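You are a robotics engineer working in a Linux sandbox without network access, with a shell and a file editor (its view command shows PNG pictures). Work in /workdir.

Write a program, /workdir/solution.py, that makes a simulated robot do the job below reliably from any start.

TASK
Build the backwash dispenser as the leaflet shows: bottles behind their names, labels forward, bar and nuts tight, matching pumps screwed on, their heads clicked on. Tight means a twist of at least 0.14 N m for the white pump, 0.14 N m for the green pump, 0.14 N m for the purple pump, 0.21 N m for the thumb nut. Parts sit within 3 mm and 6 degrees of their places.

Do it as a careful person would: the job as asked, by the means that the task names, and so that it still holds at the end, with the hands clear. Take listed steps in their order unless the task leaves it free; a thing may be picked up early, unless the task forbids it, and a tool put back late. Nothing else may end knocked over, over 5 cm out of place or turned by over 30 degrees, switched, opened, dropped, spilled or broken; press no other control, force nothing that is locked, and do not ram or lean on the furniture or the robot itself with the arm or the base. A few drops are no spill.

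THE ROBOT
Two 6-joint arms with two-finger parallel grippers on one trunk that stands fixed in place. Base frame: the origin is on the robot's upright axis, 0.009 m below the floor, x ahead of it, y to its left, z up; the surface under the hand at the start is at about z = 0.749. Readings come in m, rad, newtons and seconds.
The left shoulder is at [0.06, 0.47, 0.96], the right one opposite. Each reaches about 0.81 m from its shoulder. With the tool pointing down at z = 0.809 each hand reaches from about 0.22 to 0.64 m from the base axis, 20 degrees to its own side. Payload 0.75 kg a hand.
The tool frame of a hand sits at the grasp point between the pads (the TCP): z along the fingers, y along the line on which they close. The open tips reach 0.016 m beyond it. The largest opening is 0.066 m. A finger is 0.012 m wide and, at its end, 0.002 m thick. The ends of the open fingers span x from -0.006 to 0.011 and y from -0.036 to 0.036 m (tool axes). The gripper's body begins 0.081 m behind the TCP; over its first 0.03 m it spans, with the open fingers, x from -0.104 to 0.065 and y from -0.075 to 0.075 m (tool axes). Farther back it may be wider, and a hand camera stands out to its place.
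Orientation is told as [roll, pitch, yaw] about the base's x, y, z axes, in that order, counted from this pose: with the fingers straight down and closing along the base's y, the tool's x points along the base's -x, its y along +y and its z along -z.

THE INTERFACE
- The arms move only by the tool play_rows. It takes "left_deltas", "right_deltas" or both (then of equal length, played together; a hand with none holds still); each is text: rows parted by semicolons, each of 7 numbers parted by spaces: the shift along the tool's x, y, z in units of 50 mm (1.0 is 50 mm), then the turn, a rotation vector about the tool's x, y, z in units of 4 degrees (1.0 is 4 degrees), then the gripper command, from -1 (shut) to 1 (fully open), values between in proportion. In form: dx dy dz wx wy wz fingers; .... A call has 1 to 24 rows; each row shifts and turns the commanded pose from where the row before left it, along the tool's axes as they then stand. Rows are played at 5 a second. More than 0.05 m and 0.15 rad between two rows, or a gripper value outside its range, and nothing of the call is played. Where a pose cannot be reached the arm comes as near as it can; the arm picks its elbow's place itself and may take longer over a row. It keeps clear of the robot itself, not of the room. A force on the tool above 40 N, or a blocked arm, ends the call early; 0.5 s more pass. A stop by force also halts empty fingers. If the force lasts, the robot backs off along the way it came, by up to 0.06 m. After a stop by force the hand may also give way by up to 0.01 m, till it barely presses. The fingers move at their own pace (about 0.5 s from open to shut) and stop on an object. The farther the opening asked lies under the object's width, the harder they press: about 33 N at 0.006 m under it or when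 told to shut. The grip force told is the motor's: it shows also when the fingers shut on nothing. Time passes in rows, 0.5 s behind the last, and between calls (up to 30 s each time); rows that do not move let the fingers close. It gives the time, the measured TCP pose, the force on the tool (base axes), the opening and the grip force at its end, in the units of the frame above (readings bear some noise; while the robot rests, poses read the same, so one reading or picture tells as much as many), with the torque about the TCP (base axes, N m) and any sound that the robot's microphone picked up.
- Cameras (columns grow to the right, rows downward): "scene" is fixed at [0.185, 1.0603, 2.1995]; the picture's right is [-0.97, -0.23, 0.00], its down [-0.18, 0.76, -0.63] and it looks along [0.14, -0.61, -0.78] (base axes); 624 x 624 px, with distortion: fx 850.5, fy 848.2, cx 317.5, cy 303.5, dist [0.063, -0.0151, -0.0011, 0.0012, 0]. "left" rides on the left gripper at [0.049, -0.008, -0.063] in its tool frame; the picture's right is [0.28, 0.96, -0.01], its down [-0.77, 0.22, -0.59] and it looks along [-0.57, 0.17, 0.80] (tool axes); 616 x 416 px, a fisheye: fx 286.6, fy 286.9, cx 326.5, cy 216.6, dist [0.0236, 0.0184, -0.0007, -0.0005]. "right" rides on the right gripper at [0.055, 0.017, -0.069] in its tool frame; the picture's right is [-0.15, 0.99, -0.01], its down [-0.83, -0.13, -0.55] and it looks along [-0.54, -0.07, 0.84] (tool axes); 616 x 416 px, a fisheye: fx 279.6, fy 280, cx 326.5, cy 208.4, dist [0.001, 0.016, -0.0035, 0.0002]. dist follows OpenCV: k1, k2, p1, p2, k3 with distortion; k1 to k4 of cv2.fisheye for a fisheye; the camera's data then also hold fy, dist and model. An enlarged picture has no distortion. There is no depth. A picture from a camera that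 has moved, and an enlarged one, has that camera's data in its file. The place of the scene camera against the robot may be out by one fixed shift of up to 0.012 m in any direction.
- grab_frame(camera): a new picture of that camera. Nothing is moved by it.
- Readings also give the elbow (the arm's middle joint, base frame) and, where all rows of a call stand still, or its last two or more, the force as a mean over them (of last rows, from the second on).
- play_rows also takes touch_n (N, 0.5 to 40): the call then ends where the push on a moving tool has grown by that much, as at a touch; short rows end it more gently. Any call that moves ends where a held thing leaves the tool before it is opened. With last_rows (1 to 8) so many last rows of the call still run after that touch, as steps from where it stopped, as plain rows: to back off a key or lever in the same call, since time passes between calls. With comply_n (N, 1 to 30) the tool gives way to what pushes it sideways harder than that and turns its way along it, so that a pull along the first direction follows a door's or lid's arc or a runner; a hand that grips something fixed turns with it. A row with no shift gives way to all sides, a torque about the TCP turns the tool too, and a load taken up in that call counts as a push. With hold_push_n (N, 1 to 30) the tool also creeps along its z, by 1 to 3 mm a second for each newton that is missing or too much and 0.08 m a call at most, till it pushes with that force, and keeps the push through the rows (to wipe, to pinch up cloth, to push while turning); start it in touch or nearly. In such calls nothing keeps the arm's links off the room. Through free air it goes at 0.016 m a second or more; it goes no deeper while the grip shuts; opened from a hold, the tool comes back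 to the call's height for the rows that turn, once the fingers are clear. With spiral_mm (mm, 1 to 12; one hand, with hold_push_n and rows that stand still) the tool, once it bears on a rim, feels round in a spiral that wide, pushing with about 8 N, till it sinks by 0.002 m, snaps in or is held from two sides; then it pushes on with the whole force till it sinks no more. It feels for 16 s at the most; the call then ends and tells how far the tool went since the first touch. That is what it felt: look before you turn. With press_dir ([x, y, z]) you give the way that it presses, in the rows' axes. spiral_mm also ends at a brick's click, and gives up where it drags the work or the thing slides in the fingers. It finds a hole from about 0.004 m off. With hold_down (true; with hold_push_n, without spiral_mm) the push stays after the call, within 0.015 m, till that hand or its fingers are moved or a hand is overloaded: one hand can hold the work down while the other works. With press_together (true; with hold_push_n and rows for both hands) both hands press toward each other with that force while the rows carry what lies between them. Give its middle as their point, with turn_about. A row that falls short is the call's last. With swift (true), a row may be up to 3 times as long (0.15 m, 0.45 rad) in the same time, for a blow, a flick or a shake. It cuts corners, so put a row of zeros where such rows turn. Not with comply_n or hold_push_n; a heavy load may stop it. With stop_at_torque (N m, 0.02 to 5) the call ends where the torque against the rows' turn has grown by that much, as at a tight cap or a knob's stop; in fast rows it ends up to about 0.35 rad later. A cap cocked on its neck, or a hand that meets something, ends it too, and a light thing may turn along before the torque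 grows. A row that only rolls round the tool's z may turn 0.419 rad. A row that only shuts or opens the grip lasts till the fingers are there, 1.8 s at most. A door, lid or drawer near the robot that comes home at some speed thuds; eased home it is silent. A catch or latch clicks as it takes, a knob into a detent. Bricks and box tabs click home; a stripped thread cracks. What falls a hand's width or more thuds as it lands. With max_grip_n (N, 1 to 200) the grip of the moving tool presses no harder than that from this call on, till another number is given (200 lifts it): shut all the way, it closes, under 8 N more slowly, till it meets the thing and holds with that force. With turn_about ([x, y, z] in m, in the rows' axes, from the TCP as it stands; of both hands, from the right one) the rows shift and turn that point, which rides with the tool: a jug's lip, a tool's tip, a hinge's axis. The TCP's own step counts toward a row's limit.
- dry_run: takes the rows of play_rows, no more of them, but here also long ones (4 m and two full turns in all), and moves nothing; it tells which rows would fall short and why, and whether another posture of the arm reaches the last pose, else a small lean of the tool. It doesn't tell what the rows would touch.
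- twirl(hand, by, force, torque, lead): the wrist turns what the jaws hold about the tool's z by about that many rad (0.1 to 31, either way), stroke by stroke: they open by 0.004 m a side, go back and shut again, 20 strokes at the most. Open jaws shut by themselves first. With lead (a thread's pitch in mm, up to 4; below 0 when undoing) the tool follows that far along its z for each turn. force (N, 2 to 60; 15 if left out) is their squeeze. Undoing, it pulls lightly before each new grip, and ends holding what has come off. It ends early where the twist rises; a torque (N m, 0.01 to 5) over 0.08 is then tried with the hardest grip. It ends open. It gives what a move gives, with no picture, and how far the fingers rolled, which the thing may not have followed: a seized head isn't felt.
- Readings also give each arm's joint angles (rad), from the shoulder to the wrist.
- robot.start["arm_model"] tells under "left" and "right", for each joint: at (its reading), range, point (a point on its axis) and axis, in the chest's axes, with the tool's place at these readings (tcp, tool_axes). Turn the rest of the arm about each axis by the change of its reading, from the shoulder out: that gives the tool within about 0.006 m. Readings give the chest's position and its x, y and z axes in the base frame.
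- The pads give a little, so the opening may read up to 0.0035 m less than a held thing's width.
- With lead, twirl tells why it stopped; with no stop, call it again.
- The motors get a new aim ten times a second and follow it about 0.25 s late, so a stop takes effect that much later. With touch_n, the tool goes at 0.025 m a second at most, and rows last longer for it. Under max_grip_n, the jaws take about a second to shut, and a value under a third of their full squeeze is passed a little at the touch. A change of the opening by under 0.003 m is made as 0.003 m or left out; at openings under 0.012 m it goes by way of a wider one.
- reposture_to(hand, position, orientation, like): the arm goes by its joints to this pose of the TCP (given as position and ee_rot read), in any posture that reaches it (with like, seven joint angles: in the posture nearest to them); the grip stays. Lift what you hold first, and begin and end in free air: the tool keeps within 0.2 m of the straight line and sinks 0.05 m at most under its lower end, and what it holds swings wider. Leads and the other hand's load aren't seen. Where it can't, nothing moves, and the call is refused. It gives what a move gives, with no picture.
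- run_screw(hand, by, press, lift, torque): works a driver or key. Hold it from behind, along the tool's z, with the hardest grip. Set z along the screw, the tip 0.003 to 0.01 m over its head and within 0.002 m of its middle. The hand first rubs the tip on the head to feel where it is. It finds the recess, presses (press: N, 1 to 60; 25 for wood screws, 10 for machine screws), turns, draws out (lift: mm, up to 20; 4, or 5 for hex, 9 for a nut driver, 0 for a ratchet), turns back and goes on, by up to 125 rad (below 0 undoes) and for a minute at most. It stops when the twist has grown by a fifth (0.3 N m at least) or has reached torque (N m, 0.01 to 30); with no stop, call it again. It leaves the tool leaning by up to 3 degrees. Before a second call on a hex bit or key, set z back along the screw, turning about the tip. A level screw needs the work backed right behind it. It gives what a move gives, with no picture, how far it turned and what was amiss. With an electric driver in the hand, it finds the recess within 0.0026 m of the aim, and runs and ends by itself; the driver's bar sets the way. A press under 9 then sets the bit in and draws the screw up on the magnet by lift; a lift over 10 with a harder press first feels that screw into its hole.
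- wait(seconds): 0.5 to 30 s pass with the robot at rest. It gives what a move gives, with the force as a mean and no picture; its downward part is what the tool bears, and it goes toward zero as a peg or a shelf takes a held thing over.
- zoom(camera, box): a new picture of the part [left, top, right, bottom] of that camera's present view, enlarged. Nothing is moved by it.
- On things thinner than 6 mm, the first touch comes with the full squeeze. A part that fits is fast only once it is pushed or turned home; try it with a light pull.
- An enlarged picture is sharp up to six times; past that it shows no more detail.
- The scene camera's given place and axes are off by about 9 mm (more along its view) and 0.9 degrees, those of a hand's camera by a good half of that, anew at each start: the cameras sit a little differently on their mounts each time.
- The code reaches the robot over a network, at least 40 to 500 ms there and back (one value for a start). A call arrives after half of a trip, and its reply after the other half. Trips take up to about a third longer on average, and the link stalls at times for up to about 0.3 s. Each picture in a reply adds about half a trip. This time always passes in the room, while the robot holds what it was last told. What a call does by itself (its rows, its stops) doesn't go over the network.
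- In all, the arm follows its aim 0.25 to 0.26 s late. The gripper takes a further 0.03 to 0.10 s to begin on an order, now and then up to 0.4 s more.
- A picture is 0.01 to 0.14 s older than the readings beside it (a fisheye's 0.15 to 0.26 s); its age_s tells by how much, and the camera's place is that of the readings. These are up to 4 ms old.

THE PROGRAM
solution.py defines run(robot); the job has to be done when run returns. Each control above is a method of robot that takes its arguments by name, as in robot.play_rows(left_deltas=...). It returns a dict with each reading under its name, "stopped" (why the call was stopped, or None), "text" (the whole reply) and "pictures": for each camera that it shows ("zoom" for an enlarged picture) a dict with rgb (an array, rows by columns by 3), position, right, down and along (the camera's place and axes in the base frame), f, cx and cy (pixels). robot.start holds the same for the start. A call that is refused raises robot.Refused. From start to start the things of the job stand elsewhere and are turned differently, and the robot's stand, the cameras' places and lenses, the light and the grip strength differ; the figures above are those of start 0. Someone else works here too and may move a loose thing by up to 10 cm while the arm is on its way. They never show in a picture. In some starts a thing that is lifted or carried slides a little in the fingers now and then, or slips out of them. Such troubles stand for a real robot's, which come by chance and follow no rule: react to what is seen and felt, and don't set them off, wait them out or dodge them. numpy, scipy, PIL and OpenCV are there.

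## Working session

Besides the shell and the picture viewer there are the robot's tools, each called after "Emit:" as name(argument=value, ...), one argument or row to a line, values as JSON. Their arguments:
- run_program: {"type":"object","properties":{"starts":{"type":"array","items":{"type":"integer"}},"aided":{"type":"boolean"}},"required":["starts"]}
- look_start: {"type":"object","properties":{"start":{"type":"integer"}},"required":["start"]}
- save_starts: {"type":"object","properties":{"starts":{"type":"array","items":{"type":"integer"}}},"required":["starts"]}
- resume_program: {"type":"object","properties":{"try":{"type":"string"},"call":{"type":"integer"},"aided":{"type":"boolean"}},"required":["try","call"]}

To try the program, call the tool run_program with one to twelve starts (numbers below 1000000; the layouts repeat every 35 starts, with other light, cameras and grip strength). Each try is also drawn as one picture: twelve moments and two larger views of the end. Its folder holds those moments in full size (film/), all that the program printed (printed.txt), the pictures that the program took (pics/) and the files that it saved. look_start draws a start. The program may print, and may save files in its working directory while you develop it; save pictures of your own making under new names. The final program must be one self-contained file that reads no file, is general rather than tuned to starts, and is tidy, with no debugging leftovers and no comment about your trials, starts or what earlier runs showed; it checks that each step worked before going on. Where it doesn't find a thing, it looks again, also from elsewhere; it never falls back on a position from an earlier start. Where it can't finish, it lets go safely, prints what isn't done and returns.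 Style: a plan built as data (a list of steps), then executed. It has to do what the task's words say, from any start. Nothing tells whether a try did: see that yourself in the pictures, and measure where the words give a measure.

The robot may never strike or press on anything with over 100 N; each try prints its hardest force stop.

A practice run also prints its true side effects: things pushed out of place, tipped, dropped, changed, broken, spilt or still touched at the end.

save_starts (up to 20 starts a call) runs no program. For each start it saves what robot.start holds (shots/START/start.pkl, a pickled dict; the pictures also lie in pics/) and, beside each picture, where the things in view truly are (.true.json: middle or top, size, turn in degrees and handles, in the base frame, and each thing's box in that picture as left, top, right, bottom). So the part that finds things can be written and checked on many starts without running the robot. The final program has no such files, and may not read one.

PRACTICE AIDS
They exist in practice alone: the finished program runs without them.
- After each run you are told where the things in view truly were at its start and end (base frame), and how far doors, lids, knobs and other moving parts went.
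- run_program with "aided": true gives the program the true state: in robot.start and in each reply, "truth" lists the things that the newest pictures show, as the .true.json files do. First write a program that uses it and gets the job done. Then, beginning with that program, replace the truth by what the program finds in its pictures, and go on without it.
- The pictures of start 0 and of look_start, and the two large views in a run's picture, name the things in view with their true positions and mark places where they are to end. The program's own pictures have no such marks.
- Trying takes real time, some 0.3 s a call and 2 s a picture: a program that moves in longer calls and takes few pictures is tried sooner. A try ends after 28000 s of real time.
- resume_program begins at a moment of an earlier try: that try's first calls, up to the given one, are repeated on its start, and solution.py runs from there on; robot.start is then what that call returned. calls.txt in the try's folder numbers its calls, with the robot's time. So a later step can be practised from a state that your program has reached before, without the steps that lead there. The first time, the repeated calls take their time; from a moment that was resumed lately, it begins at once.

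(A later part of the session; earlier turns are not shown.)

Emit:
run_program(
  starts=[68,69,70,71,72,73,74,75,76,77,78,79],
  aided=true,
)

```text
start 68: the program ran to its end; ended at 1770 s after 1346 calls; force stops 0; side effects: none; picture: runs/045_start68/film.png
truly, at the start (base frame, m): dispenser base middle [0.473, 0.011, 0.808], turned 177.0 degrees; white shampoo bottle middle [0.526, 0.185, 0.806], turned -42.0 degrees; green conditioner bottle middle [0.636, 0.39, 0.806], turned 170.0 degrees; purple toner bottle middle [0.619, 0.266, 0.806], turned 86.0 degrees; locking bar middle [0.429, 0.264, 0.764], turned 78.0 degrees; white pump middle [0.472, -0.323, 0.822], turned 173.0 degrees; white pump head middle [0.312, -0.266, 0.76], turned 65.0 degrees; green pump middle [0.513, -0.366, 0.822], turned 70.0 degrees; green pump head middle [0.398, -0.227, 0.76], turned 94.0 degrees; purple pump middle [0.555, -0.409, 0.822], turned -65.0 degrees; purple pump head middle [0.262, -0.389, 0.76], turned -80.0 degrees; thumb nut middle [0.354, -0.139, 0.756], turned -65.0 degrees; thumb nut middle [0.447, -0.198, 0.756], turned -59.0 degrees; bar rest middle [0.425, 0.261, 0.755], turned -112.0 degrees; pump stand middle [0.513, -0.366, 0.798], turned -46.0 degrees
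truly, at the end (base frame, m): dispenser base middle [0.305, -0.031, 0.808], turned -100.0 degrees; white shampoo bottle middle [0.317, 0.041, 0.818], turned -100.0 degrees; green conditioner bottle middle [0.304, -0.031, 0.818], turned -100.0 degrees; purple toner bottle middle [0.293, -0.101, 0.818], turned -100.0 degrees; locking bar middle [0.304, -0.031, 0.851], turned -100.0 degrees; white pump middle [0.317, 0.041, 0.838], turned -147.0 degrees; white pump head middle [0.307, 0.042, 0.897], turned -100.0 degrees; green pump middle [0.304, -0.031, 0.838], turned 168.0 degrees; green pump head middle [0.294, -0.03, 0.897], turned -99.0 degrees; purple pump middle [0.293, -0.101, 0.838], turned 26.0 degrees; purple pump head middle [0.283, -0.1, 0.897], turned -100.0 degrees; thumb nut middle [0.328, 0.1, 0.861], turned -50.0 degrees; thumb nut middle [0.282, -0.162, 0.861], turned -176.0 degrees
While trying to click the green head on: the green head is not where it was.

start 69: the program ran to its end; ended at 2298 s after 1405 calls; force stops 0; side effects: none; picture: runs/045_start69/film.png
truly, at the start (base frame, m): dispenser base middle [0.493, -0.002, 0.792], turned -96.0 degrees; white shampoo bottle middle [0.562, 0.223, 0.791], turned 65.0 degrees; green conditioner bottle middle [0.596, 0.327, 0.791], turned 103.0 degrees; purple toner bottle middle [0.552, 0.423, 0.791], turned -69.0 degrees; locking bar middle [0.419, 0.19, 0.747], turned 84.0 degrees; white pump middle [0.556, -0.296, 0.807], turned -177.0 degrees; white pump head middle [0.449, -0.28, 0.743], turned -85.0 degrees; green pump middle [0.612, -0.406, 0.807], turned 6.0 degrees; green pump head middle [0.449, -0.223, 0.743], turned -101.0 degrees; purple pump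 middle [0.584, -0.351, 0.807], turned 17.0 degrees; purple pump head middle [0.332, -0.348, 0.743], turned -159.0 degrees; thumb nut middle [0.346, -0.158, 0.74], turned -63.0 degrees; thumb nut middle [0.285, -0.287, 0.74], turned -104.0 degrees; bar rest middle [0.417, 0.188, 0.738], turned -103.0 degrees; pump stand middle [0.584, -0.351, 0.782], turned -63.0 degrees
truly, at the end (base frame, m): dispenser base middle [0.341, -0.025, 0.792], turned -87.0 degrees; white shampoo bottle middle [0.338, 0.048, 0.803], turned -87.0 degrees; green conditioner bottle middle [0.342, -0.024, 0.803], turned -87.0 degrees; purple toner bottle middle [0.346, -0.099, 0.803], turned -87.0 degrees; locking bar middle [0.342, -0.025, 0.837], turned 93.0 degrees; white pump middle [0.338, 0.048, 0.824], turned -133.0 degrees; white pump head middle [0.327, 0.048, 0.884], turned -87.0 degrees; green pump middle [0.342, -0.024, 0.824], turned 74.0 degrees; green pump head middle [0.331, -0.025, 0.884], turned -88.0 degrees; purple pump middle [0.346, -0.099, 0.824], turned 68.0 degrees; purple pump head middle [0.335, -0.099, 0.884], turned -87.0 degrees; thumb nut middle [0.348, -0.162, 0.847], turned -97.0 degrees; thumb nut middle [0.334, 0.111, 0.847], turned 135.0 degrees
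While trying to screw the purple pump tight: the purple pump isn't screwed down.

start 70: the program ran to its end; ended at 1908 s after 1476 calls; force stops 0; side effects: none; picture: runs/045_start70/film.png
truly, at the start (base frame, m): dispenser base middle [0.518, 0.0, 0.806], turned 124.0 degrees; white shampoo bottle middle [0.553, 0.294, 0.804], turned -109.0 degrees; green conditioner bottle middle [0.549, 0.153, 0.804], turned -88.0 degrees; purple toner bottle middle [0.638, 0.326, 0.804], turned -117.0 degrees; locking bar middle [0.46, 0.327, 0.765], turned 54.0 degrees; white pump middle [0.511, -0.311, 0.82], turned -93.0 degrees; white pump head middle [0.353, -0.396, 0.759], turned 76.0 degrees; green pump middle [0.494, -0.256, 0.82], turned -64.0 degrees; green pump head middle [0.293, -0.324, 0.759], turned -60.0 degrees; purple pump middle [0.529, -0.367, 0.82], turned -136.0 degrees; purple pump head middle [0.4, -0.267, 0.759], turned 116.0 degrees; thumb nut middle [0.314, -0.141, 0.756], turned -51.0 degrees; thumb nut middle [0.299, -0.248, 0.756], turned 93.0 degrees; pump stand middle [0.511, -0.311, 0.796], turned -73.0 degrees; bar rest middle [0.459, 0.333, 0.756], turned -104.0 degrees
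truly, at the end (base frame, m): dispenser base middle [0.31, -0.037, 0.806], turned 87.0 degrees; white shampoo bottle middle [0.307, -0.107, 0.816], turned 87.0 degrees; green conditioner bottle middle [0.31, -0.037, 0.816], turned 88.0 degrees; purple toner bottle middle [0.314, 0.033, 0.816], turned 87.0 degrees; locking bar middle [0.309, -0.037, 0.848], turned -93.0 degrees; white pump middle [0.307, -0.107, 0.836], turned 44.0 degrees; white pump head middle [0.317, -0.107, 0.893], turned 87.0 degrees; green pump middle [0.31, -0.037, 0.836], turned 75.0 degrees; green pump head middle [0.32, -0.037, 0.893], turned 90.0 degrees; purple pump middle [0.314, 0.033, 0.836], turned 106.0 degrees; purple pump head middle [0.324, 0.032, 0.893], turned 88.0 degrees; thumb nut middle [0.316, 0.092, 0.858], turned -108.0 degrees; thumb nut middle [0.304, -0.166, 0.858], turned 90.0 degrees
While trying to lay the locking bar on: the bar doesn't lie in the fingers as it should.

start 71: the program ran to its end; ended at 2126 s after 1452 calls; force stops 0; side effects: none; picture: runs/045_start71/film.png
truly, at the start (base frame, m): dispenser base middle [0.495, -0.051, 0.798], turned 15.0 degrees; white shampoo bottle middle [0.656, 0.163, 0.797], turned -56.0 degrees; green conditioner bottle middle [0.557, 0.375, 0.797], turned -100.0 degrees; purple toner bottle middle [0.511, 0.252, 0.797], turned -167.0 degrees; locking bar middle [0.427, 0.215, 0.752], turned 90.0 degrees; white pump middle [0.582, -0.284, 0.813], turned -144.0 degrees; white pump head middle [0.446, -0.264, 0.748], turned -98.0 degrees; green pump middle [0.542, -0.237, 0.813], turned -65.0 degrees; green pump head middle [0.385, -0.514, 0.748], turned -93.0 degrees; purple pump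 middle [0.622, -0.332, 0.813], turned 78.0 degrees; purple pump head middle [0.412, -0.315, 0.748], turned -125.0 degrees; thumb nut middle [0.32, -0.282, 0.745], turned 22.0 degrees; thumb nut middle [0.362, -0.393, 0.745], turned -84.0 degrees; pump stand middle [0.582, -0.284, 0.788], turned -50.0 degrees; bar rest middle [0.424, 0.215, 0.743], turned -90.0 degrees
truly, at the end (base frame, m): dispenser base middle [0.342, -0.037, 0.798], turned 91.0 degrees; white shampoo bottle middle [0.344, -0.111, 0.809], turned 91.0 degrees; green conditioner bottle middle [0.342, -0.037, 0.809], turned 90.0 degrees; purple toner bottle middle [0.342, 0.039, 0.809], turned 90.0 degrees; locking bar middle [0.342, -0.036, 0.844], turned 90.0 degrees; white pump middle [0.344, -0.111, 0.83], turned 160.0 degrees; white pump head middle [0.354, -0.112, 0.892], turned 89.0 degrees; green pump middle [0.342, -0.037, 0.83], turned -103.0 degrees; green pump head middle [0.353, -0.037, 0.891], turned 90.0 degrees; purple pump middle [0.342, 0.039, 0.83], turned 45.0 degrees; purple pump head middle [0.353, 0.039, 0.892], turned 89.0 degrees; thumb nut middle [0.341, 0.102, 0.854], turned -13.0 degrees; thumb nut middle [0.344, -0.175, 0.854], turned 100.0 degrees
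While trying to bring the base within reach: the base didn't follow the pull.

start 72: the program ran to its end; ended at 684 s after 397 calls; force stops 0; side effects: none; picture: runs/045_start72/film.png
truly, at the start (base frame, m): dispenser base middle [0.565, -0.034, 0.808], turned -97.0 degrees; white shampoo bottle middle [0.489, 0.324, 0.807], turned -153.0 degrees; green conditioner bottle middle [0.631, 0.4, 0.807], turned -58.0 degrees; purple toner bottle middle [0.594, 0.206, 0.807], turned -94.0 degrees; locking bar middle [0.387, 0.265, 0.763], turned -84.0 degrees; white pump middle [0.594, -0.43, 0.823], turned -61.0 degrees; white pump head middle [0.408, -0.378, 0.759], turned -49.0 degrees; green pump middle [0.666, -0.332, 0.823], turned 122.0 degrees; green pump head middle [0.585, -0.254, 0.759], turned 73.0 degrees; purple pump middle [0.63, -0.381, 0.823], turned 79.0 degrees; purple pump head middle [0.408, -0.465, 0.759], turned 84.0 degrees; thumb nut middle [0.482, -0.217, 0.756], turned -89.0 degrees; thumb nut middle [0.376, -0.226, 0.756], turned -72.0 degrees; pump stand middle [0.63, -0.381, 0.798], turned -126.0 degrees; bar rest middle [0.382, 0.262, 0.755], turned -95.0 degrees
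truly, at the end (base frame, m): dispenser base middle [0.362, -0.01, 0.808], turned -88.0 degrees; white shampoo bottle middle [0.489, 0.324, 0.807], turned -153.0 degrees; green conditioner bottle middle [0.631, 0.4, 0.807], turned -58.0 degrees; purple toner bottle middle [0.594, 0.206, 0.807], turned -94.0 degrees; locking bar middle [0.567, 0.5, 0.752], turned 0.0 degrees; white pump middle [0.594, -0.43, 0.823], turned -61.0 degrees; white pump head middle [0.408, -0.378, 0.759], turned -49.0 degrees; green pump middle [0.666, -0.332, 0.823], turned 122.0 degrees; green pump head middle [0.585, -0.254, 0.759], turned 73.0 degrees; purple pump middle [0.63, -0.381, 0.823], turned 79.0 degrees; purple pump head middle [0.408, -0.465, 0.759], turned 84.0 degrees; thumb nut middle [0.482, -0.217, 0.756], turned -89.0 degrees; thumb nut middle [0.376, -0.226, 0.756], turned -72.0 degrees
While trying to bring the base within reach: the base didn't follow the pull.
Stopped: the base is nowhere to be seen. Not done: bring the base within reach; read the names on the base; stand the white bottle behind its name; stand the green bottle behind its name; stand the purple bottle behind its name; lay the locking bar on; screw thumb nut 1 tight; screw thumb nut 2 tight; screw the white pump tight; screw the green pump tight; screw the purple pump tight; click the white head on; click the green head on; click the purple head on

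start 73: the program ran to its end; ended at 2326 s after 1469 calls; force stops 0; side effects: none; picture: runs/045_start73/film.png
truly, at the start (base frame, m): dispenser base middle [0.492, 0.024, 0.808], turned 6.0 degrees; white shampoo bottle middle [0.642, 0.239, 0.806], turned -98.0 degrees; green conditioner bottle middle [0.664, 0.37, 0.806], turned 119.0 degrees; purple toner bottle middle [0.549, 0.152, 0.806], turned 18.0 degrees; locking bar middle [0.384, 0.246, 0.764], turned 97.0 degrees; white pump middle [0.633, -0.259, 0.822], turned 146.0 degrees; white pump head middle [0.467, -0.205, 0.758], turned -73.0 degrees; green pump middle [0.564, -0.359, 0.822], turned -103.0 degrees; green pump head middle [0.497, -0.418, 0.758], turned -112.0 degrees; purple pump middle [0.599, -0.309, 0.822], turned 91.0 degrees; purple pump head middle [0.336, -0.148, 0.758], turned -62.0 degrees; thumb nut middle [0.332, -0.235, 0.755], turned -53.0 degrees; thumb nut middle [0.341, -0.327, 0.755], turned -143.0 degrees; bar rest middle [0.387, 0.246, 0.754], turned -89.0 degrees; pump stand middle [0.599, -0.309, 0.797], turned -125.0 degrees
truly, at the end (base frame, m): dispenser base middle [0.341, -0.03, 0.808], turned 94.0 degrees; white shampoo bottle middle [0.347, -0.103, 0.818], turned 94.0 degrees; green conditioner bottle middle [0.34, -0.03, 0.818], turned 94.0 degrees; purple toner bottle middle [0.335, 0.043, 0.818], turned 95.0 degrees; locking bar middle [0.341, -0.031, 0.853], turned 95.0 degrees; white pump middle [0.347, -0.103, 0.839], turned 51.0 degrees; white pump head middle [0.358, -0.102, 0.9], turned 95.0 degrees; green pump middle [0.34, -0.03, 0.839], turned 125.0 degrees; green pump head middle [0.351, -0.029, 0.899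], turned 96.0 degrees; purple pump middle [0.335, 0.043, 0.839], turned 9.0 degrees; purple pump head middle [0.345, 0.044, 0.899], turned 96.0 degrees; thumb nut middle [0.351, -0.166, 0.862], turned 78.0 degrees; thumb nut middle [0.33, 0.106, 0.862], turned -175.0 degrees

start 74: the program ran to its end; ended at 228 s after 137 calls; force stops 0; side effects: none; picture: runs/045_start74/film.png
truly, at the start (base frame, m): dispenser base middle [0.481, 0.128, 0.79], turned -74.0 degrees; white shampoo bottle middle [0.491, 0.441, 0.788], turned 144.0 degrees; green conditioner bottle middle [0.406, 0.513, 0.788], turned -59.0 degrees; purple toner bottle middle [0.39, 0.389, 0.788], turned -121.0 degrees; locking bar middle [0.287, 0.307, 0.746], turned 87.0 degrees; white pump middle [0.559, -0.177, 0.804], turned -80.0 degrees; white pump head middle [0.484, -0.228, 0.741], turned -96.0 degrees; green pump middle [0.574, -0.296, 0.804], turned -81.0 degrees; green pump head middle [0.434, -0.149, 0.741], turned -59.0 degrees; purple pump middle [0.567, -0.236, 0.804], turned -95.0 degrees; purple pump head middle [0.361, -0.301, 0.741], turned 60.0 degrees; thumb nut middle [0.369, -0.033, 0.738], turned -50.0 degrees; thumb nut middle [0.315, -0.131, 0.738], turned -71.0 degrees; bar rest middle [0.289, 0.306, 0.737], turned -98.0 degrees; leaflet middle [0.739, 0.153, 0.863], turned -97.0 degrees; pump stand middle [0.567, -0.236, 0.78], turned -83.0 degrees
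truly, at the end (base frame, m): dispenser base middle [0.481, 0.128, 0.79], turned -74.0 degrees; white shampoo bottle middle [0.491, 0.441, 0.788], turned 144.0 degrees; green conditioner bottle middle [0.406, 0.513, 0.788], turned -59.0 degrees; purple toner bottle middle [0.39, 0.389, 0.788], turned -121.0 degrees; locking bar middle [0.287, 0.307, 0.746], turned 87.0 degrees; white pump middle [0.559, -0.177, 0.804], turned -80.0 degrees; white pump head middle [0.484, -0.228, 0.741], turned -96.0 degrees; green pump middle [0.574, -0.296, 0.804], turned -81.0 degrees; green pump head middle [0.434, -0.149, 0.741], turned -59.0 degrees; purple pump middle [0.567, -0.236, 0.804], turned -95.0 degrees; purple pump head middle [0.361, -0.301, 0.741], turned 60.0 degrees; thumb nut middle [0.369, -0.033, 0.738], turned -50.0 degrees; thumb nut middle [0.315, -0.131, 0.738], turned -71.0 degrees
Stopped: the bar is nowhere to be seen. Not done: find the parts; find the bottles' labels; bring the base within reach; read the names on the base; stand the white bottle behind its name; stand the green bottle behind its name; stand the purple bottle behind its name; lay the locking bar on; screw thumb nut 1 tight; screw thumb nut 2 tight; screw the white pump tight; screw the green pump tight; screw the purple pump tight; click the white head on; click the green head on; click the purple head on

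start 75: the program ran to its end; ended at 1865 s after 1346 calls; force stops 0; side effects: none; picture: runs/045_start75/film.png
truly, at the start (base frame, m): dispenser base middle [0.479, -0.022, 0.807], turned 0.0 degrees; white shampoo bottle middle [0.566, 0.235, 0.805], turned 144.0 degrees; green conditioner bottle middle [0.506, 0.072, 0.805], turned -123.0 degrees; purple toner bottle middle [0.532, 0.345, 0.805], turned -106.0 degrees; locking bar middle [0.435, 0.317, 0.762], turned 87.0 degrees; white pump middle [0.616, -0.332, 0.822], turned 60.0 degrees; white pump head middle [0.395, -0.419, 0.757], turned -60.0 degrees; green pump middle [0.607, -0.393, 0.822], turned -116.0 degrees; green pump head middle [0.403, -0.32, 0.757], turned 48.0 degrees; purple pump middle [0.598, -0.455, 0.822], turned 120.0 degrees; purple pump head middle [0.495, -0.215, 0.757], turned -127.0 degrees; thumb nut middle [0.356, -0.125, 0.753], turned -9.0 degrees; thumb nut middle [0.383, -0.219, 0.753], turned 153.0 degrees; pump stand middle [0.607, -0.393, 0.796], turned -99.0 degrees; bar rest middle [0.44, 0.32, 0.753], turned -93.0 degrees
truly, at the end (base frame, m): dispenser base middle [0.35, -0.042, 0.807], turned 93.0 degrees; white shampoo bottle middle [0.354, -0.116, 0.817], turned 92.0 degrees; green conditioner bottle middle [0.35, -0.042, 0.817], turned 92.0 degrees; purple toner bottle middle [0.347, 0.033, 0.817], turned 92.0 degrees; locking bar middle [0.349, -0.041, 0.852], turned 92.0 degrees; white pump middle [0.354, -0.116, 0.839], turned 153.0 degrees; white pump head middle [0.365, -0.115, 0.9], turned 92.0 degrees; green pump middle [0.35, -0.042, 0.839], turned -19.0 degrees; green pump head middle [0.361, -0.041, 0.9],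 turned 91.0 degrees; purple pump middle [0.347, 0.033, 0.839], turned -131.0 degrees; purple pump head middle [0.358, 0.033, 0.9], turned 92.0 degrees; thumb nut middle [0.356, -0.179, 0.862], turned 44.0 degrees; thumb nut middle [0.344, 0.096, 0.862], turned -8.0 degrees

start 76: the program ran to its end; ended at 316 s after 136 calls; force stops 0; side effects: none; picture: runs/045_start76/film.png
truly, at the start (base frame, m): dispenser base middle [0.421, 0.0, 0.791], turned -38.0 degrees; white shampoo bottle middle [0.56, 0.285, 0.789], turned -22.0 degrees; green conditioner bottle middle [0.565, 0.392, 0.789], turned -101.0 degrees; purple toner bottle middle [0.487, 0.183, 0.789], turned -178.0 degrees; locking bar middle [0.325, 0.376, 0.746], turned -96.0 degrees; white pump middle [0.542, -0.26, 0.805], turned 93.0 degrees; white pump head middle [0.246, -0.364, 0.742], turned -112.0 degrees; green pump middle [0.513, -0.378, 0.805], turned 100.0 degrees; green pump head middle [0.372, -0.231, 0.742], turned 127.0 degrees; purple pump middle [0.527, -0.319, 0.805], turned -147.0 degrees; purple pump head middle [0.292, -0.328, 0.742], turned -73.0 degrees; thumb nut middle [0.266, -0.18, 0.738], turned 133.0 degrees; thumb nut middle [0.259, -0.267, 0.738], turned -106.0 degrees; pump stand middle [0.527, -0.319, 0.78], turned -104.0 degrees; leaflet middle [0.733, 0.035, 0.868], turned -85.0 degrees; bar rest middle [0.321, 0.372, 0.737], turned -90.0 degrees
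truly, at the end (base frame, m): dispenser base middle [0.421, 0.0, 0.791], turned -38.0 degrees; white shampoo bottle middle [0.56, 0.285, 0.789], turned -22.0 degrees; green conditioner bottle middle [0.565, 0.392, 0.789], turned -101.0 degrees; purple toner bottle middle [0.487, 0.183, 0.789], turned -178.0 degrees; locking bar middle [0.325, 0.376, 0.746], turned -96.0 degrees; white pump middle [0.542, -0.26, 0.805], turned 93.0 degrees; green pump middle [0.513, -0.378, 0.805], turned 100.0 degrees; green pump head middle [0.372, -0.231, 0.742], turned 127.0 degrees; purple pump middle [0.527, -0.319, 0.805], turned -147.0 degrees; purple pump head middle [0.292, -0.328, 0.742], turned -73.0 degrees; thumb nut middle [0.266, -0.18, 0.738], turned 133.0 degrees; thumb nut middle [0.259, -0.267, 0.738], turned -106.0 degrees
Stopped: the white head is nowhere to be seen. Not done: find the parts; find the bottles' labels; bring the base within reach; read the names on the base; stand the white bottle behind its name; stand the green bottle behind its name; stand the purple bottle behind its name; lay the locking bar on; screw thumb nut 1 tight; screw thumb nut 2 tight; screw the white pump tight; screw the green pump tight; screw the purple pump tight; click the white head on; click the green head on; click the purple head on

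start 77: the program ran to its end; ended at 460 s after 331 calls; force stops 0; side effects: none; picture: runs/045_start77/film.png
truly, at the start (base frame, m): dispenser base middle [0.42, 0.029, 0.798], turned -90.0 degrees; white shampoo bottle middle [0.528, 0.204, 0.796], turned 97.0 degrees; green conditioner bottle middle [0.386, 0.329, 0.796], turned -81.0 degrees; purple toner bottle middle [0.461, 0.355, 0.796], turned -110.0 degrees; locking bar middle [0.253, 0.357, 0.752], turned -58.0 degrees; white pump middle [0.452, -0.387, 0.813], turned -32.0 degrees; white pump head middle [0.259, -0.364, 0.747], turned -110.0 degrees; green pump middle [0.463, -0.324, 0.813], turned 37.0 degrees; green pump head middle [0.358, -0.178, 0.747], turned 103.0 degrees; purple pump middle [0.473, -0.262, 0.813], turned -100.0 degrees; purple pump head middle [0.245, -0.303, 0.747], turned -72.0 degrees; thumb nut middle [0.283, -0.135, 0.743], turned -134.0 degrees; thumb nut middle [0.327, -0.268, 0.743], turned 124.0 degrees; pump stand middle [0.463, -0.324, 0.787], turned -100.0 degrees; bar rest middle [0.255, 0.356, 0.742], turned -71.0 degrees; leaflet middle [0.693, -0.095, 0.872], turned -97.0 degrees
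truly, at the end (base frame, m): dispenser base middle [0.348, -0.008, 0.798], turned -57.0 degrees; white shampoo bottle middle [0.307, 0.056, 0.809], turned -56.0 degrees; green conditioner bottle middle [0.348, -0.009, 0.809], turned -57.0 degrees; purple toner bottle middle [0.389, -0.072, 0.809], turned -57.0 degrees; locking bar middle [0.253, 0.357, 0.752], turned -58.0 degrees; white pump middle [0.452, -0.387, 0.813], turned -32.0 degrees; white pump head middle [0.259, -0.364, 0.747], turned -110.0 degrees; green pump middle [0.463, -0.324, 0.813], turned 37.0 degrees; green pump head middle [0.32, -0.211, 0.747], turned 7.0 degrees; purple pump middle [0.473, -0.262, 0.813], turned -100.0 degrees; purple pump head middle [0.245, -0.303, 0.747], turned -72.0 degrees; thumb nut middle [0.283, -0.135, 0.743], turned -134.0 degrees; thumb nut middle [0.327, -0.268, 0.743], turned 124.0 degrees
Stopped: no grip takes the bar to its seat. Not done: lay the locking bar on; screw thumb nut 1 tight; screw thumb nut 2 tight; screw the white pump tight; screw the green pump tight; screw the purple pump tight; click the white head on; click the green head on; click the purple head on

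start 78: the program ran to its end; ended at 732 s after 553 calls; force stops 0; side effects: none; picture: runs/045_start78/film.png
truly, at the start (base frame, m): dispenser base middle [0.574, -0.104, 0.814], turned 80.0 degrees; white shampoo bottle middle [0.639, 0.249, 0.812], turned -42.0 degrees; green conditioner bottle middle [0.486, 0.232, 0.812], turned 148.0 degrees; purple toner bottle middle [0.54, 0.136, 0.812], turned -111.0 degrees; locking bar middle [0.4, 0.135, 0.763], turned 99.0 degrees; white pump middle [0.62, -0.465, 0.83], turned 10.0 degrees; white pump head middle [0.422, -0.391, 0.76], turned -121.0 degrees; green pump middle [0.634, -0.333, 0.83], turned 143.0 degrees; green pump head middle [0.539, -0.346, 0.76], turned 113.0 degrees; purple pump middle [0.627, -0.399, 0.83], turned -150.0 degrees; purple pump head middle [0.426, -0.464, 0.76], turned 105.0 degrees; thumb nut middle [0.457, -0.312, 0.756], turned -101.0 degrees; thumb nut middle [0.374, -0.224, 0.756], turned -86.0 degrees; bar rest middle [0.404, 0.132, 0.754], turned -67.0 degrees
truly, at the end (base frame, m): dispenser base middle [0.376, -0.112, 0.814], turned 93.0 degrees; white shampoo bottle middle [0.639, 0.249, 0.812], turned -42.0 degrees; green conditioner bottle middle [0.486, 0.232, 0.812], turned 148.0 degrees; purple toner bottle middle [0.54, 0.136, 0.812], turned -111.0 degrees; locking bar middle [0.559, 0.355, 0.752], turned -179.0 degrees; white pump middle [0.62, -0.465, 0.83], turned 10.0 degrees; white pump head middle [0.493, -0.433, 0.76], turned 1.0 degrees; green pump middle [0.634, -0.333, 0.83], turned 143.0 degrees; green pump head middle [0.496, -0.559, 0.76], turned -7.0 degrees; purple pump middle [0.627, -0.399, 0.83], turned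 -150.0 degrees; purple pump head middle [0.426, -0.464, 0.76], turned 105.0 degrees; thumb nut middle [0.421, -0.522, 0.756], turned -115.0 degrees; thumb nut middle [0.47, -0.497, 0.756], turned -131.0 degrees
Stopped: the base won't come within reach. Not done: bring the base within reach; read the names on the base; stand the white bottle behind its name; stand the green bottle behind its name; stand the purple bottle behind its name; lay the locking bar on; screw thumb nut 1 tight; screw thumb nut 2 tight; screw the white pump tight; screw the green pump tight; screw the purple pump tight; click the white head on; click the green head on; click the purple head on

start 79: the program ran to its end; ended at 2206 s after 1652 calls; force stops 0; side effects: none; picture: runs/045_start79/film.png
truly, at the start (base frame, m): dispenser base middle [0.486, -0.01, 0.793], turned 22.0 degrees; white shampoo bottle middle [0.561, 0.362, 0.791], turned -104.0 degrees; green conditioner bottle middle [0.702, 0.449, 0.791], turned -96.0 degrees; purple toner bottle middle [0.535, 0.259, 0.791], turned -38.0 degrees; locking bar middle [0.44, 0.372, 0.748], turned 82.0 degrees; white pump middle [0.594, -0.327, 0.808], turned -90.0 degrees; white pump head middle [0.455, -0.288, 0.743], turned 93.0 degrees; green pump middle [0.603, -0.266, 0.808], turned 133.0 degrees; green pump head middle [0.409, -0.146, 0.743], turned 70.0 degrees; purple pump middle [0.612, -0.204, 0.808], turned -114.0 degrees; purple pump head middle [0.473, -0.158, 0.743], turned -90.0 degrees; thumb nut middle [0.43, -0.333, 0.739], turned -60.0 degrees; thumb nut middle [0.377, -0.209, 0.739], turned 62.0 degrees; pump stand middle [0.603, -0.266, 0.782], turned -98.0 degrees
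truly, at the end (base frame, m): dispenser base middle [0.35, -0.025, 0.793], turned 91.0 degrees; white shampoo bottle middle [0.352, -0.099, 0.803], turned 91.0 degrees; green conditioner bottle middle [0.35, -0.024, 0.803], turned 91.0 degrees; purple toner bottle middle [0.348, 0.05, 0.803], turned 91.0 degrees; locking bar middle [0.349, -0.024, 0.838], turned 91.0 degrees; white pump middle [0.352, -0.099, 0.825], turned 20.0 degrees; white pump head middle [0.363, -0.099, 0.886], turned 91.0 degrees; green pump middle [0.35, -0.024, 0.825], turned -128.0 degrees; green pump head middle [0.361, -0.024, 0.886], turned 91.0 degrees; purple pump middle [0.348, 0.05, 0.825], turned -11.0 degrees; purple pump head middle [0.359, 0.051, 0.886], turned 92.0 degrees; thumb nut middle [0.352, -0.163, 0.848], turned -162.0 degrees; thumb nut middle [0.347, 0.113, 0.848], turned 56.0 degrees
While trying to bring the base within reach: the green head is not where it was.
While trying to screw the purple pump tight: the purple pump isn't screwed down.
```

```bash
cd /workdir && python3 sumlog.py 045; cat exp/ck.py; cat lg
```

```text
== 68 1346/1770  15 click the purple head on cpu89 J12 ok
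    1152 MOVED green pump head [82. 1. 0.] yaw 3.0 tilt 0 since 1145
    1152 EXC the green head is not where it was
== 69 1405/2298  15 click the purple head on cpu56 J12 ok
    483 !! (left hand): the held thing left the tool
    488 MOVED green conditioner bottle [-1. 2. 17.] yaw -1.0 tilt 0 since 468
    510 MOVED green conditioner bottle [ 2. 0. 12.] yaw 1.0 tilt 3 since 489
    537 MOVED green conditioner bottle [ 0. -2. -29.] yaw 0.0 tilt 0 since 511
    1108 EXC the purple pump isn't screwed down
== 70 1476/1908  15 click the purple head on cpu52 J12 ok
    528 EXC the bar doesn't lie in the fingers as it should
== 71 1452/2126  15 click the purple head on cpu58 J12 ok
    310 EXC the base didn't follow the pull
== 72 397/679  2 bring the base within reach cpu52 J12 BAD 12 ['bar [-510.8  226.3 -102.9] y88 t0']
    296 EXC the base didn't follow the pull
    396 EXC in recover Failed the base is nowhere to be seen
== 73 1469/2326  15 click the purple head on cpu56 J12 ok
== 74 137/224  0 find the parts cpu0 J12 BAD 12 ['bar [-233.1 -141.7  -90.4] y161 t0']
    136 EXC Failed the bar is nowhere to be seen
== 75 1346/1865  15 click the purple head on cpu53 J12 ok
== 76 136/298  0 find the parts cpu0 J12 BAD 12 ['bar [-313.2  241.9  -90.6] y-58 t0']
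    135 EXC Failed the white head is nowhere to be seen
== 77 331/460  7 lay the locking bar on cpu29 J12 BAD 9 ['bar [-350.   116.5  -90.4] y-1 t0']
    326 EXC Failed no grip takes the bar to its seat
== 78 553/732  2 bring the base within reach cpu25 J12 BAD 12 ['bar [ 425.2 -192.9 -103.4] y88 t0']
    550 EXC Failed the base won't come within reach
== 79 1652/2206  15 click the purple head on cpu138 J12 ok
    103 MOVED green pump head [71. 38. 0.] yaw 7.0 tilt 0 since 97
    103 EXC the green head is not where it was
    1265 EXC the purple pump isn't screwed down
exec(open('/workdir/exp/sv.py').read())
np.set_printoptions(precision=1,suppress=True,linewidth=200)
class FR: pass
def ckrig(name):
    r=FR(); r.start=pickle.load(open(([f for f in ['/workdir/shots/%s/start.pkl'%name.split('_')[0]] if glob.glob(f)]+['/workdir/shots/0/start.pkl'])[0],'rb')); rig=Rig(r); D=pickle.load(open('/workdir/cache/ck/%s.pkl'%name,'rb')); B=rig.bench
    for a,x in zip(rig.arms,D['arms']): a.errors,a.told_mount,a.lead,a.fingers=x
    rig.scene.errors=D['scene']; B.height,B.size,B.edges=D['B']; B.missing=[]
    for n,(P,s,d) in D['fix'].items(): sh=Shape(); sh.__dict__.update(d); B.fixtures[n]=Thing(n,P,s,sh)
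    for t,d in zip(B.parts,D['parts']): t.__dict__.update({**d,'shape':t.shape,'host':None if d['host'] is None else B.parts[d['host']]})
    return rig
def topview(rig,extra=(),k=500):
    B=rig.bench; X,Y=np.meshgrid(np.arange(.85,0,-1/k),np.arange(.65,-.65,-1/k),indexing='ij'); P=np.stack([X,Y,X*0+B.height+.008],-1); im=np.full(X.shape+(3,),255,np.uint8)
    im[B.in_from_edge(P)<0]=200
    for a in rig.arms: im[np.abs(a.distance(P)-.55)<.6/k]=(255,150,0)
    for t in B.things+list(extra): im[np.minimum(t.distance(P),t.distance(P+UP*.008))<.001]={'bottle':(0,150,0),'bar':(0,0,0),'nut':(0,0,255),'head':(255,0,255),'base':(150,80,80)}.get(t.kind,(90,150,190))
    return im
def loadcase(f):
    D=pickle.load(open(f,'rb')); rig=ckrig(D['ck']); c,k=D['lost'].split(); p=rig.bench.one(k,c); rig.bench.missing=[p]; p.mounted=False
    return rig,p,[mkview(v) for v in D['views']],D['truth']
CASES=sorted(glob.glob('/workdir/cache/case_*.pkl'))
MID={'bottle':[0,0,.059],'pump':[0,0,-.0254],'head':[0,-.0112,.0105],'nut':[0,0,.007]}
def allcases():
    for f in CASES: yield f[-12:-4],lambda f=f:loadcase(f)
    for n in range(35,41):
        for k in (0,1,5,6):
            def g(n=n,k=k):
                rig=ckrig('%d_9999.0'%n); B=rig.bench; D=pickle.load(open('/workdir/cache/drop%d.pkl'%n,'rb')); M=B.all('head')+B.all('nut')+B.all('pump')[:2]+B.all('bottle')[:2]
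                for m,P in zip(M,pickle.load(open('/workdir/cache/dropposes%d.pkl'%n,'rb'))):
                    if P is None: B.missing.append(m)
                    else: m.pose=P
                B.lose(M[k]); return rig,M[k],[mkview(v) for v in D['views']],[t for t in D['truth'] if t['name'].endswith(M[k].kind) and M[k].colour in t['name']][0]
            yield 'drop%d_%d'%(n,k),g
#!/bin/bash
# lg run start from to [grep]
awk -F/ -v a=$3 -v b=$4 '$1>=a && $1<=b' /workdir/runs/$1_start$2/log.txt | grep -v 'stops so far[^|]*$' | sed -E 's/ +/ /g; s/\[ /[/g; s/ \]/]/g; s/stops so far[^|]*\| //; s/; the commanded.*//; s/^([0-9]+)\/[0-9]+/\1/' | grep -E "${5:-.}" | cut -c1-${W:-190} | head -${N:-40}
```

```bash
cd /workdir && cat src/e_fit.py; cat dev/log.py
```

```text
# ---------------------------------------------------------------- fitting shapes to pictures

FAINT = 0.02  # the step in log brightness per pixel that counts as half an edge
DRAWS = np.random.default_rng(0).standard_normal((1500, 7))
DRAWS[0] = 0


def outline(thing, view, others):
    """The thing's visible edge points: pixels, normals, and how its shift, turn and size move them across the edge."""
    local = thing.shape.edges(thing.inner(view.eye))
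    points = thing.outer(local)
    seen = view.sees(points, [thing, *others])
    points = points[seen]
    pixels = view.project(points)
    along = unit(view.project(thing.outer(local + 1e-4 * thing.shape.tangents)[seen]) - pixels)
    normals = along[:, ::-1] * [1, -1]
    depth = (points - view.eye) @ view.pose[:3, 2]
    slope = np.c_[normals * view.f, -np.sum(normals * (pixels - view.centre), 1)] @ view.pose[:3, :3].T / depth[:, None]
    lever = points - thing.place
    return pixels, normals, np.c_[slope, np.cross(lever, slope), np.sum(lever * slope, 1)]


def edge_profiles(view, pixels, normals, reach):
    """The strength of edges that run square to each normal, at whole pixels from -reach to reach."""
    offsets = np.arange(-reach - 1, reach + 2)
    grid = pixels[:, None, None] + normals[:, None, None] * offsets[:, None, None] \
        + (normals[:, ::-1] * [1, -1])[:, None, None] * np.array([-1, 1])[:, None]
    values = sample(view.log, grid)
    middle = values[:, :, 0] + values[:, :, 1]
    across, along = norm(middle[:, 2:] - middle[:, :-2]) / 4, norm(values[:, 1:-1, 0] - values[:, 1:-1, 1]) / 2
    return np.maximum(across - along, 0)


def nearest_edges(view, pixels, normals, reach):
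    """How far along each normal the likeliest edge lies, and how clear it is (0 to 1)."""
    strength = edge_profiles(view, pixels, normals, reach + 1)
    before, middle, after = strength[:, :-2], strength[:, 1:-1], strength[:, 2:]
    offsets = np.arange(-reach, reach + 1)
    merit = np.sqrt(middle) * ((middle >= before) & (middle > after)) * np.exp(-(offsets / (reach + 1)) ** 2)
    at = np.arange(len(pixels)), merit.argmax(1)
    fine = 0.5 * (after[at] - before[at]) / np.maximum(2 * middle[at] - before[at] - after[at], 1e-6)
    clear = middle[at] ** 2 / (middle[at] ** 2 + FAINT ** 2) * (merit[at] > 0)
    return offsets[at[1]] + np.clip(fine, -0.5, 0.5), clear


def leeway(across, height, yaw=0.0, tilt=0.0, size=0.0):
    return np.diag([across, across, height, tilt, tilt, yaw, size])


def fit(thing, views, spread, others=()):
    """Move the thing, within about spread, to where its edges lie on those in the views.

    Gives the share of its visible edges that the views bear out.
    """
    pose, size = thing.pose, thing.size
    others = [other for other in others if other is not thing and norm(other.place - pose[:3, 3]) < 0.3]

    def outlines(amounts):
        change = spread @ amounts
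        thing.pose, thing.size = nudged(pose, change[:6]), size * (1 + change[6])
        found = [(view, *outline(thing, view, others)) for view in views]
        return [entry for entry in found if len(entry[1]) >= 12]

    amounts = np.zeros(7)
    found = outlines(amounts)
    views = [entry[0] for entry in found]
    if not views:
        return 0.0
    every = sum(len(entry[1]) for entry in found) // 300 + 1
    effect = np.vstack([entry[3][::every] for entry in found]) @ spread
    doubt = np.median(norm(effect))
    reach = int(np.clip(4 * doubt, 6, 80))
    profiles = np.vstack([edge_profiles(v, pixels[::every], normals[::every], reach) for v, pixels, normals, _ in found])
    profiles = profiles / (profiles + 2 * FAINT)
    votes = np.concatenate([np.full(len(entry[1][::every]), sum(norm(v.eye - entry[0].eye) < 0.001 for v in views) ** -0.7)
                            for entry in found])
    votes = votes / votes.sum()
    trials, scatter = 1.3 * DRAWS, np.eye(7)
    for _ in range(6):
        merit = ndimage.gaussian_filter1d(profiles, max(0.25 * np.median(norm(effect @ scatter)), 0.5), axis=1)
        columns = np.clip(trials @ effect.T + reach + 0.5, 0, 2 * reach).astype(int)
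        best = trials[np.argsort(0.001 * np.sum(trials ** 2, 1) - merit[np.arange(len(merit)), columns] @ votes)[:20]]
        scatter = 0.6 * np.linalg.cholesky(np.cov(best.T) + 1e-4 * np.eye(7))
        trials = np.repeat(best, len(DRAWS) // 20, axis=0) + DRAWS @ scatter.T
    amounts = best[0]
    support = 0.0
    for width in (0.0012, 0.0008, 0.0006, 0.0005, 0.0005):
        normal, pull, borne, expected = np.eye(7), -amounts, 0.0, 1e-9
        for view, pixels, normals, effect in outlines(amounts):
            detail = np.median(norm(effect[:, :3]))
            offset, clear = nearest_edges(view, pixels, normals, 2 + int(width * detail))
            noise = 0.5 + 0.25 * width * detail
            weight = clear / (1 + (offset / noise) ** 2) / (1.5 * noise) ** 2
            effect = effect @ spread
            normal, pull = normal + effect.T * weight @ effect, pull + effect.T @ (weight * offset)
            borne += detail * np.sum(clear * np.exp(-(offset / (2 * noise)) ** 2))
            expected += detail * len(clear)
        amounts, support = amounts + np.linalg.solve(normal, pull), borne / expected
    outlines(amounts)
    return support


class Overhead:
    """The edges of several views, laid over one another on level planes. They agree where an edge has that height."""

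    CELL = 0.002
    CORNER = np.array([0.1, -0.72])
    CELLS = (384, 720)

    def __init__(self, views):
        self.views, self.spectra = views, {}
        self.places = self.CORNER + self.CELL * np.stack(np.indices(self.CELLS), -1)

    def flat(self, view, z):
        """The view's picture on the plane at height z, and how much it counts in each cell."""
        image, free = (view.from_above(image, [*self.CORNER, z], self.CELL, self.CELLS) for image in (view.log, view.free))
        way = np.insert(self.places[4::8, 4::8], 2, z, axis=-1) - view.eye
        detail = np.clip(0.001 * view.f * -way[..., 2] / norm(way) ** 2, 0, 1) * (way @ view.pose[:3, 2] > 0.02)
        return image, free * cv2.resize(np.float32(detail ** 2), self.CELLS[::-1])

    def edges(self, z):
        """For each cell a complex number: its size is the edge's clearness, its angle twice the edge's direction."""
        total, weights = np.zeros(self.CELLS, np.complex64), 0.3
        for view in self.views:
            image, weight = self.flat(view, z)
            gx, gy = (cv2.Sobel(image, -1, *order, scale=1 / 8) for order in ((0, 1), (1, 0)))
            xx, yy, xy = (cv2.transform(product, np.ones((1, 3))) for product in (gx * gx, gy * gy, gx * gy))
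            share = weight / (xx + yy + (2 * FAINT) ** 2)
            total.real += (yy - xx) * share
            total.imag -= 2 * xy * share
            weights = weights + weight
        return total / weights

    def candidates(self, kind, stance, size):
        """Likely poses of a kind of thing, best first: the stance, turned about the upright and shifted about."""
        shape, sky = KINDS[kind].shape, 10 * stance[2, :3]
        period = KINDS[kind].period if abs(stance[2, 2]) > 0.9 else 2 * np.pi
        points, tangents = apply(stance, size * shape.edges(sky)), shape.tangents @ stance[:3, :3].T
        on_top = (np.abs(tangents[:, 2]) < 0.6) & ~shape.hides(shape.edges(sky), sky, -0.001)
        layers = np.round((points[on_top, 2].max() - points[:, 2]) / 0.005)
        found, counts = np.unique(layers[on_top], return_counts=True)
        levels = {round(np.median(points[level, 2]), 3): level
                  for level in (on_top & (layers == layer) for layer in found[counts > 0.3 * counts.max()])}
        for z in levels.keys() - self.spectra.keys():
            self.spectra[z] = fft.fft2(self.edges(z))
        strokes = (tangents @ [1, 1j, 0]) ** 2
        grain = strokes[np.any(list(levels.values()), axis=0)].mean()
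        strokes *= 1 - (abs(sky[2]) < 9) * (strokes * grain.conj()).real  # so that a mere line doesn't pass for it
        best, best_yaw = np.zeros(self.CELLS, np.float32), np.zeros(self.CELLS)
        for yaw in np.arange(0, period + 1e-6, 0.009 / np.ptp(points[:, :2], axis=0).max()):
            spectrum = 0
            for z, level in levels.items():
                cells = np.round(points[level] @ rot_z(yaw).T / self.CELL).astype(int)
                stencil = np.zeros(self.CELLS, np.complex64)
                np.add.at(stencil, tuple(cells.T[:2]), strokes[level] * np.exp(2j * yaw))
                spectrum = spectrum + self.spectra[z] * fft.fft2(stencil).conj()
            score = fft.ifft2(spectrum).real
            best_yaw[score > best] = yaw
            best = np.maximum(best, score)
        peaks = sorted(zip(*np.nonzero((best == ndimage.maximum_filter(best, 13)) & (best > 0.2 * best.max()))),
                       key=lambda cell: -best[cell])
        return (frame([*self.places[cell], 0], rot_z(best_yaw[cell])) @ stance for cell in peaks)


# ======================= dev only
import pickle,os,re,time,glob,traceback
np.set_printoptions(precision=1,suppress=True,linewidth=220)
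LOG=open('log.txt','w',buffering=1); G=dict(n=0,t=0,pic=0,rig=None,truth={},im=0,trace=None)
def log(*a): print('%d/%.0f'%(G['n'],G['t']),*a,file=LOG)
def start_no(): return int(re.search(r'start(\d+)',os.getcwd()).group(1))
def txt(r): return ' | '.join(l for l in r['text'].split('\n') if l and not re.match(r'(left|right)[_ ]|chest|t:|stops so far',l))
LAST={}; TRAIL=[]
def watch():
    TRAIL.append((G['n'],G['truth']))
    for t in G['truth']:
        n=t['name']; c=np.array(t['centre'])
        if n=='thumb nut':
            L=LAST.setdefault(n,[])
            if not any(norm(c-x)<.005 for x in L):
                if len(L)>=2 and G.get('busy')!='nut': log('   MOVED nut',c*1e3,t['tilt'])
                L.append(c)
            continue
        b=G.get('busy','?').split()
        if n in LAST and norm(c-LAST[n][0])>.005 and not(b[0] in n and n.endswith(b[-1])): log('   MOVED',n,(c-LAST[n][0])*1e3,'yaw',t['yaw']-LAST[n][1],'tilt',t['tilt'],'since',LAST[n][2])
        LAST[n]=c,t['yaw'],G['n']
class Spy:
    def __init__(s,r): s.r=r; s.start=r.start
    def __getattr__(s,k):
        f=getattr(s.r,k)
        if k=='Refused': return f
        def g(**kw):
            G['n']+=1; r=f(**kw); G['t']=r.get('t',G['t'])
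            if k in('play_rows','wait') and txt(r): log('   !!',txt(r)[:230])
            if 'truth' in r: T=r['truth']; G['truth']=T['things'] if isinstance(T,dict) else T
            if 'truth' in r and k=='zoom': watch()
            return r
        return g
def tr(thing):
    c=[t for t in G['truth'] if (thing.colour or '') in t['name'] and t['name'].endswith(thing.kind)]
    if not c or thing.pose is None: return ''
    t=min(c,key=lambda t:norm(np.array(t['centre'])-thing.place)); return 'T%s y%d t%d'%(np.int_(np.array(t['centre'])*1e3),t['yaw'],t['tilt'])
def ps(P): return '%s y%.1f t%.1f'%(P[:3,3]*1e3,np.degrees(yaw_of(P)),np.degrees(tilt_of(P)))
def overlay(v,thing,others,size=420):
    im=np.ascontiguousarray((255*(v.rgb[...,::-1]/255.)**.8).astype(np.uint8)); k=size/im.shape[0]; im=cv2.resize(im,None,fx=k,fy=k,interpolation=cv2.INTER_AREA)
    for x in (outline(thing,v,others)[0]+.5)*k-.5: cv2.circle(im,tuple((x*16).astype(int)),18,(0,0,255),-1,cv2.LINE_AA,4)
    return im
_fit=fit
def fit(thing,views,spread,others=()):
    s=_fit(thing,views,spread,others); G['fit']=(s,thing,others); return s
def patch(o,name):
    old=getattr(o,name) if o else globals()[name]
    def deco(f):
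        w=lambda *a,**k:f(old,*a,**k)
        setattr(o,name,w) if o else globals().__setitem__(name,w)
    return deco
@patch(Bench,'refit')
def _(old,self,thing,views,spread,*a,**k):
    P=thing.pose; ok=old(self,thing,views,spread,*a,**k); s,t,others=G['fit']; G['im']+=1
    log('  fit#%d'%G['im'],thing,'%.2f'%s,'' if ok else 'NO',gap(P,t.pose)*1e3,ps(t.pose),tr(thing))
    try: cv2.imwrite('f%03d.jpg'%G['im'],np.hstack([overlay(v,t,others) for v in views[:3]]))
    except Exception as e: log('overlay',e)
    return ok
@patch(Arm,'nudge')
def _(old,self,key,shift,*a,**k):
    r=old(self,key,shift,*a,**k)
    if G['trace'] is not None: e=(apply(self.pose,key)-G['target'])*1e3; G['trace'].append('%.1f/%.1f'%(norm(e[:2]),e[2]))
    return r
@patch(Arm,'lower')
def _(old,self,key,target,mouth,*a,**k):
    e=(apply(self.pose,key)-target)*1e3; G['trace']=['%.1f/%.1f'%(norm(e[:2]),e[2])]; G['target']=target
    try: return old(self,key,target,mouth,*a,**k)
    finally: log('  lower m%.1f'%(mouth*1e3),*G['trace'],'F',self.force); G['trace']=None
@patch(Rig,'route')
def _(old,self,arm,goal):
    r=old(self,arm,goal)
    if G.get('routes'): log('  route',arm.hand,*[np.int_(arm.pose_at(q)[:3,3]*1e3) for q in r])
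    return r
@patch(Rig,'survey')
def _(old,self,*parts):
    log(' look_for',*map(str,parts)); P={t:t.pose for t in self.bench.parts}
    try: return old(self,*parts)
    finally:
        for t in self.bench.parts:
            if t.pose is not None and t.kind!='stud' and (P[t] is None or np.abs(P[t]-t.pose)[:3,3].max()>.003): log('   found',t,ps(t.pose),'s%.3f'%t.size)
@patch(None,'pick')
def _(old,rig,thing,leg):
    G['busy']='?'; T=thing.pose@leg.grip; log(' pick',thing,leg.arm.hand,'lean %.1f cost %.1f'%(np.pi-tilt_of(T),leg.cost),'r %.2f->%.2f'%(leg.arm.distance(thing.place),leg.arm.distance(leg.goal[:3,3])),'to',ps(leg.goal)); return old(rig,thing,leg)
@patch(None,'grasp')
def _(old,arm,thing):
    G['busy']=str(thing)
    try: return old(arm,thing)
    finally: log('  grasp w%.1f g%.0f'%(arm.width*1e3,arm.reply[arm.hand+'_grasp_force']),arm.pose[:3,3]*1e3,tr(thing))
@patch(None,'is_seated')
def _(old,rig,arm,thing,*a):
    r=old(rig,arm,thing,*a); log('  seated',thing,r,seat_offset(thing)*1e3); return r
@patch(None,'roll')
def _(old,arm,angle,*a,**k):
    q=arm.q[5]; r=old(arm,angle,*a,**k); m=arm.reply[arm.hand+'_wrist_torque'][2]
    if angle>1: log('  roll %.2f M%.2f'%(abs(arm.q[5]-q),m),arm.pose[:3,3]*1e3)
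    G.setdefault('felt',[]).append(m); return r
@patch(None,'twist_up')
def _(old,*a):
    G['felt']=[]; r=old(*a); log('  twist',*G['felt']); return r
@patch(None,'tow')
def _(old,rig,pull): G['busy']='base'; log(' tow',pull.end,pull.start*1e3,pull.goal*1e3); return old(rig,pull)
@patch(None,'colours_of_names')
def _(old,base,side,views,things):
    r=old(base,side,views,things); log('  names',side,[greenness(p,views,things) for p in name_plates(base,side)],r)
    im=views[-1].rgb[...,::-1].copy()
    for x in views[-1].project(name_plates(base,side).reshape(-1,3)): cv2.circle(im,tuple(x.astype(int)),1,(0,0,255),-1)
    cv2.imwrite('names%d.jpg'%side,im); return r
RAW=[]
@patch(Arm,'lead_after')
def _(old,self,asked,moved): RAW.append((G['n'],self.hand=='left',*self.q,*asked,*moved,*self.force)); return old(self,asked,moved)
@patch(Arm,'slide')
def _(old,self,shift,pace=.003,**k):
    P=self.pose; r=old(self,shift,pace,**k)
    if pace>.005 and self.fingers<-.9 and not self.held: log('   pull',shift*1e3,gap(P,self.pose)[:3]*1e3,'F',self.force,'w%.1f'%(self.width*1e3))
    return r
@patch(None,'is_home')
def _(old,rig,arm,thing,*a):
    r=old(rig,arm,thing,*a); log('  home',thing,r,seat_offset(thing)*1e3); return r
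@patch(None,'recover')
def _(old,rig):
    try: return old(rig)
    except Exception as e: log('EXC in recover',type(e).__name__,e); raise
def checkpoint(rig,k):
    B=rig.bench
    D=dict(k=k,n=G['n'],arms=[(a.errors,a.told_mount,a.lead,a.fingers) for a in rig.arms],scene=rig.scene.errors,B=(B.height,B.size,B.edges),
      fix={n:(t.pose,t.size,t.shape.__dict__) for n,t in B.fixtures.items()},parts=[{**t.__dict__,'shape':None,'host':t.host and B.parts.index(t.host)} for t in B.parts])
    pickle.dump(D,open('/workdir/cache/ck/%d_%.1f.pkl'%(start_no(),G['t']),'wb'))
@patch(Rig,'__init__')
def _(old,rig,robot):
    old(rig,robot); G['rig']=rig; D=G.get('ck')
    if D:
        B=rig.bench
        for a,x in zip(rig.arms,D['arms']): a.errors,a.told_mount,a.lead,a.fingers=x
        rig.scene.errors=D['scene']; B.height,B.size,B.edges=D['B']; B.missing=[]
        for n,(P,s,d) in D['fix'].items(): sh=Shape(); sh.__dict__.update(d); B.fixtures[n]=Thing(n,P,s,sh)
        for t,d in zip(B.parts,D['parts']): t.__dict__.update({**d,'shape':t.shape,'host':None if d['host'] is None else B.parts[d['host']]})
def judge(robot):
    T=robot.grab_frame(camera='scene').get('truth')
    if not T: return
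    T=G['truth']; b=[t for t in T if t['name']=='dispenser base'][0]; s=b['size'][0]/.31; B=frame(b['centre'][:2]+[b['foot_top_z'][0]],rot_z(np.radians(b['yaw'])))
    for t in sorted(T,key=lambda t:t['name'].split()[-1]):
        k=t['name'].split()[-1]; top={'bottle':130,'bar':109,'nut':122.7,'pump':151.2,'head':163.7}.get(k)
        if top: p=apply(inverse(B),t['centre'][:2]+[t['foot_top_z'][1]])*1e3/s; log('J',t['name'],p-[0,0,top],'%d'%wrap(t['yaw']-b['yaw'],360),t['tilt'])
_run=run
def run(robot):
    robot=Spy(robot); k0=0; G['t']=robot.start['t']
    if robot.start['t']>1:
        f=min(glob.glob('/workdir/cache/ck/%d_*.pkl'%start_no()),key=lambda f:abs(float(f.split('_')[-1][:-4])-robot.start['t']))
        G['ck']=pickle.load(open(f,'rb')); k0=G['ck']['k']; G['n']=G['ck']['n']; log('resume',f)
        robot.start={**robot.start,**robot.wait(seconds=.5)}
        robot.start['pictures']={c:robot.grab_frame(camera=c)['pictures'][c] for c in HANDS+('scene',)}
    def wrapped(k,st):
        def f(rig,*a):
            if k<k0 or k>=G.get('stop',99): return
            if k and not any(x.held for x in rig.arms) and not rig.bench.missing: checkpoint(rig,k)
            log('STEP',k,st.text,'cpu%.0f'%time.process_time())
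            try: return st.action(rig,*a)
            except Exception as e: log('EXC',type(e).__name__,e); raise
        return st._replace(action=f)
    PLAN[:]=[wrapped(k,st) for k,st in enumerate(PLAN)]
    try: _run(robot)
    except Exception: log(traceback.format_exc()); print(traceback.format_exc()[-300:])
    judge(robot); np.save('raw.npy',np.array(RAW)); pickle.dump(TRAIL,open('trail.pkl','wb'))
```

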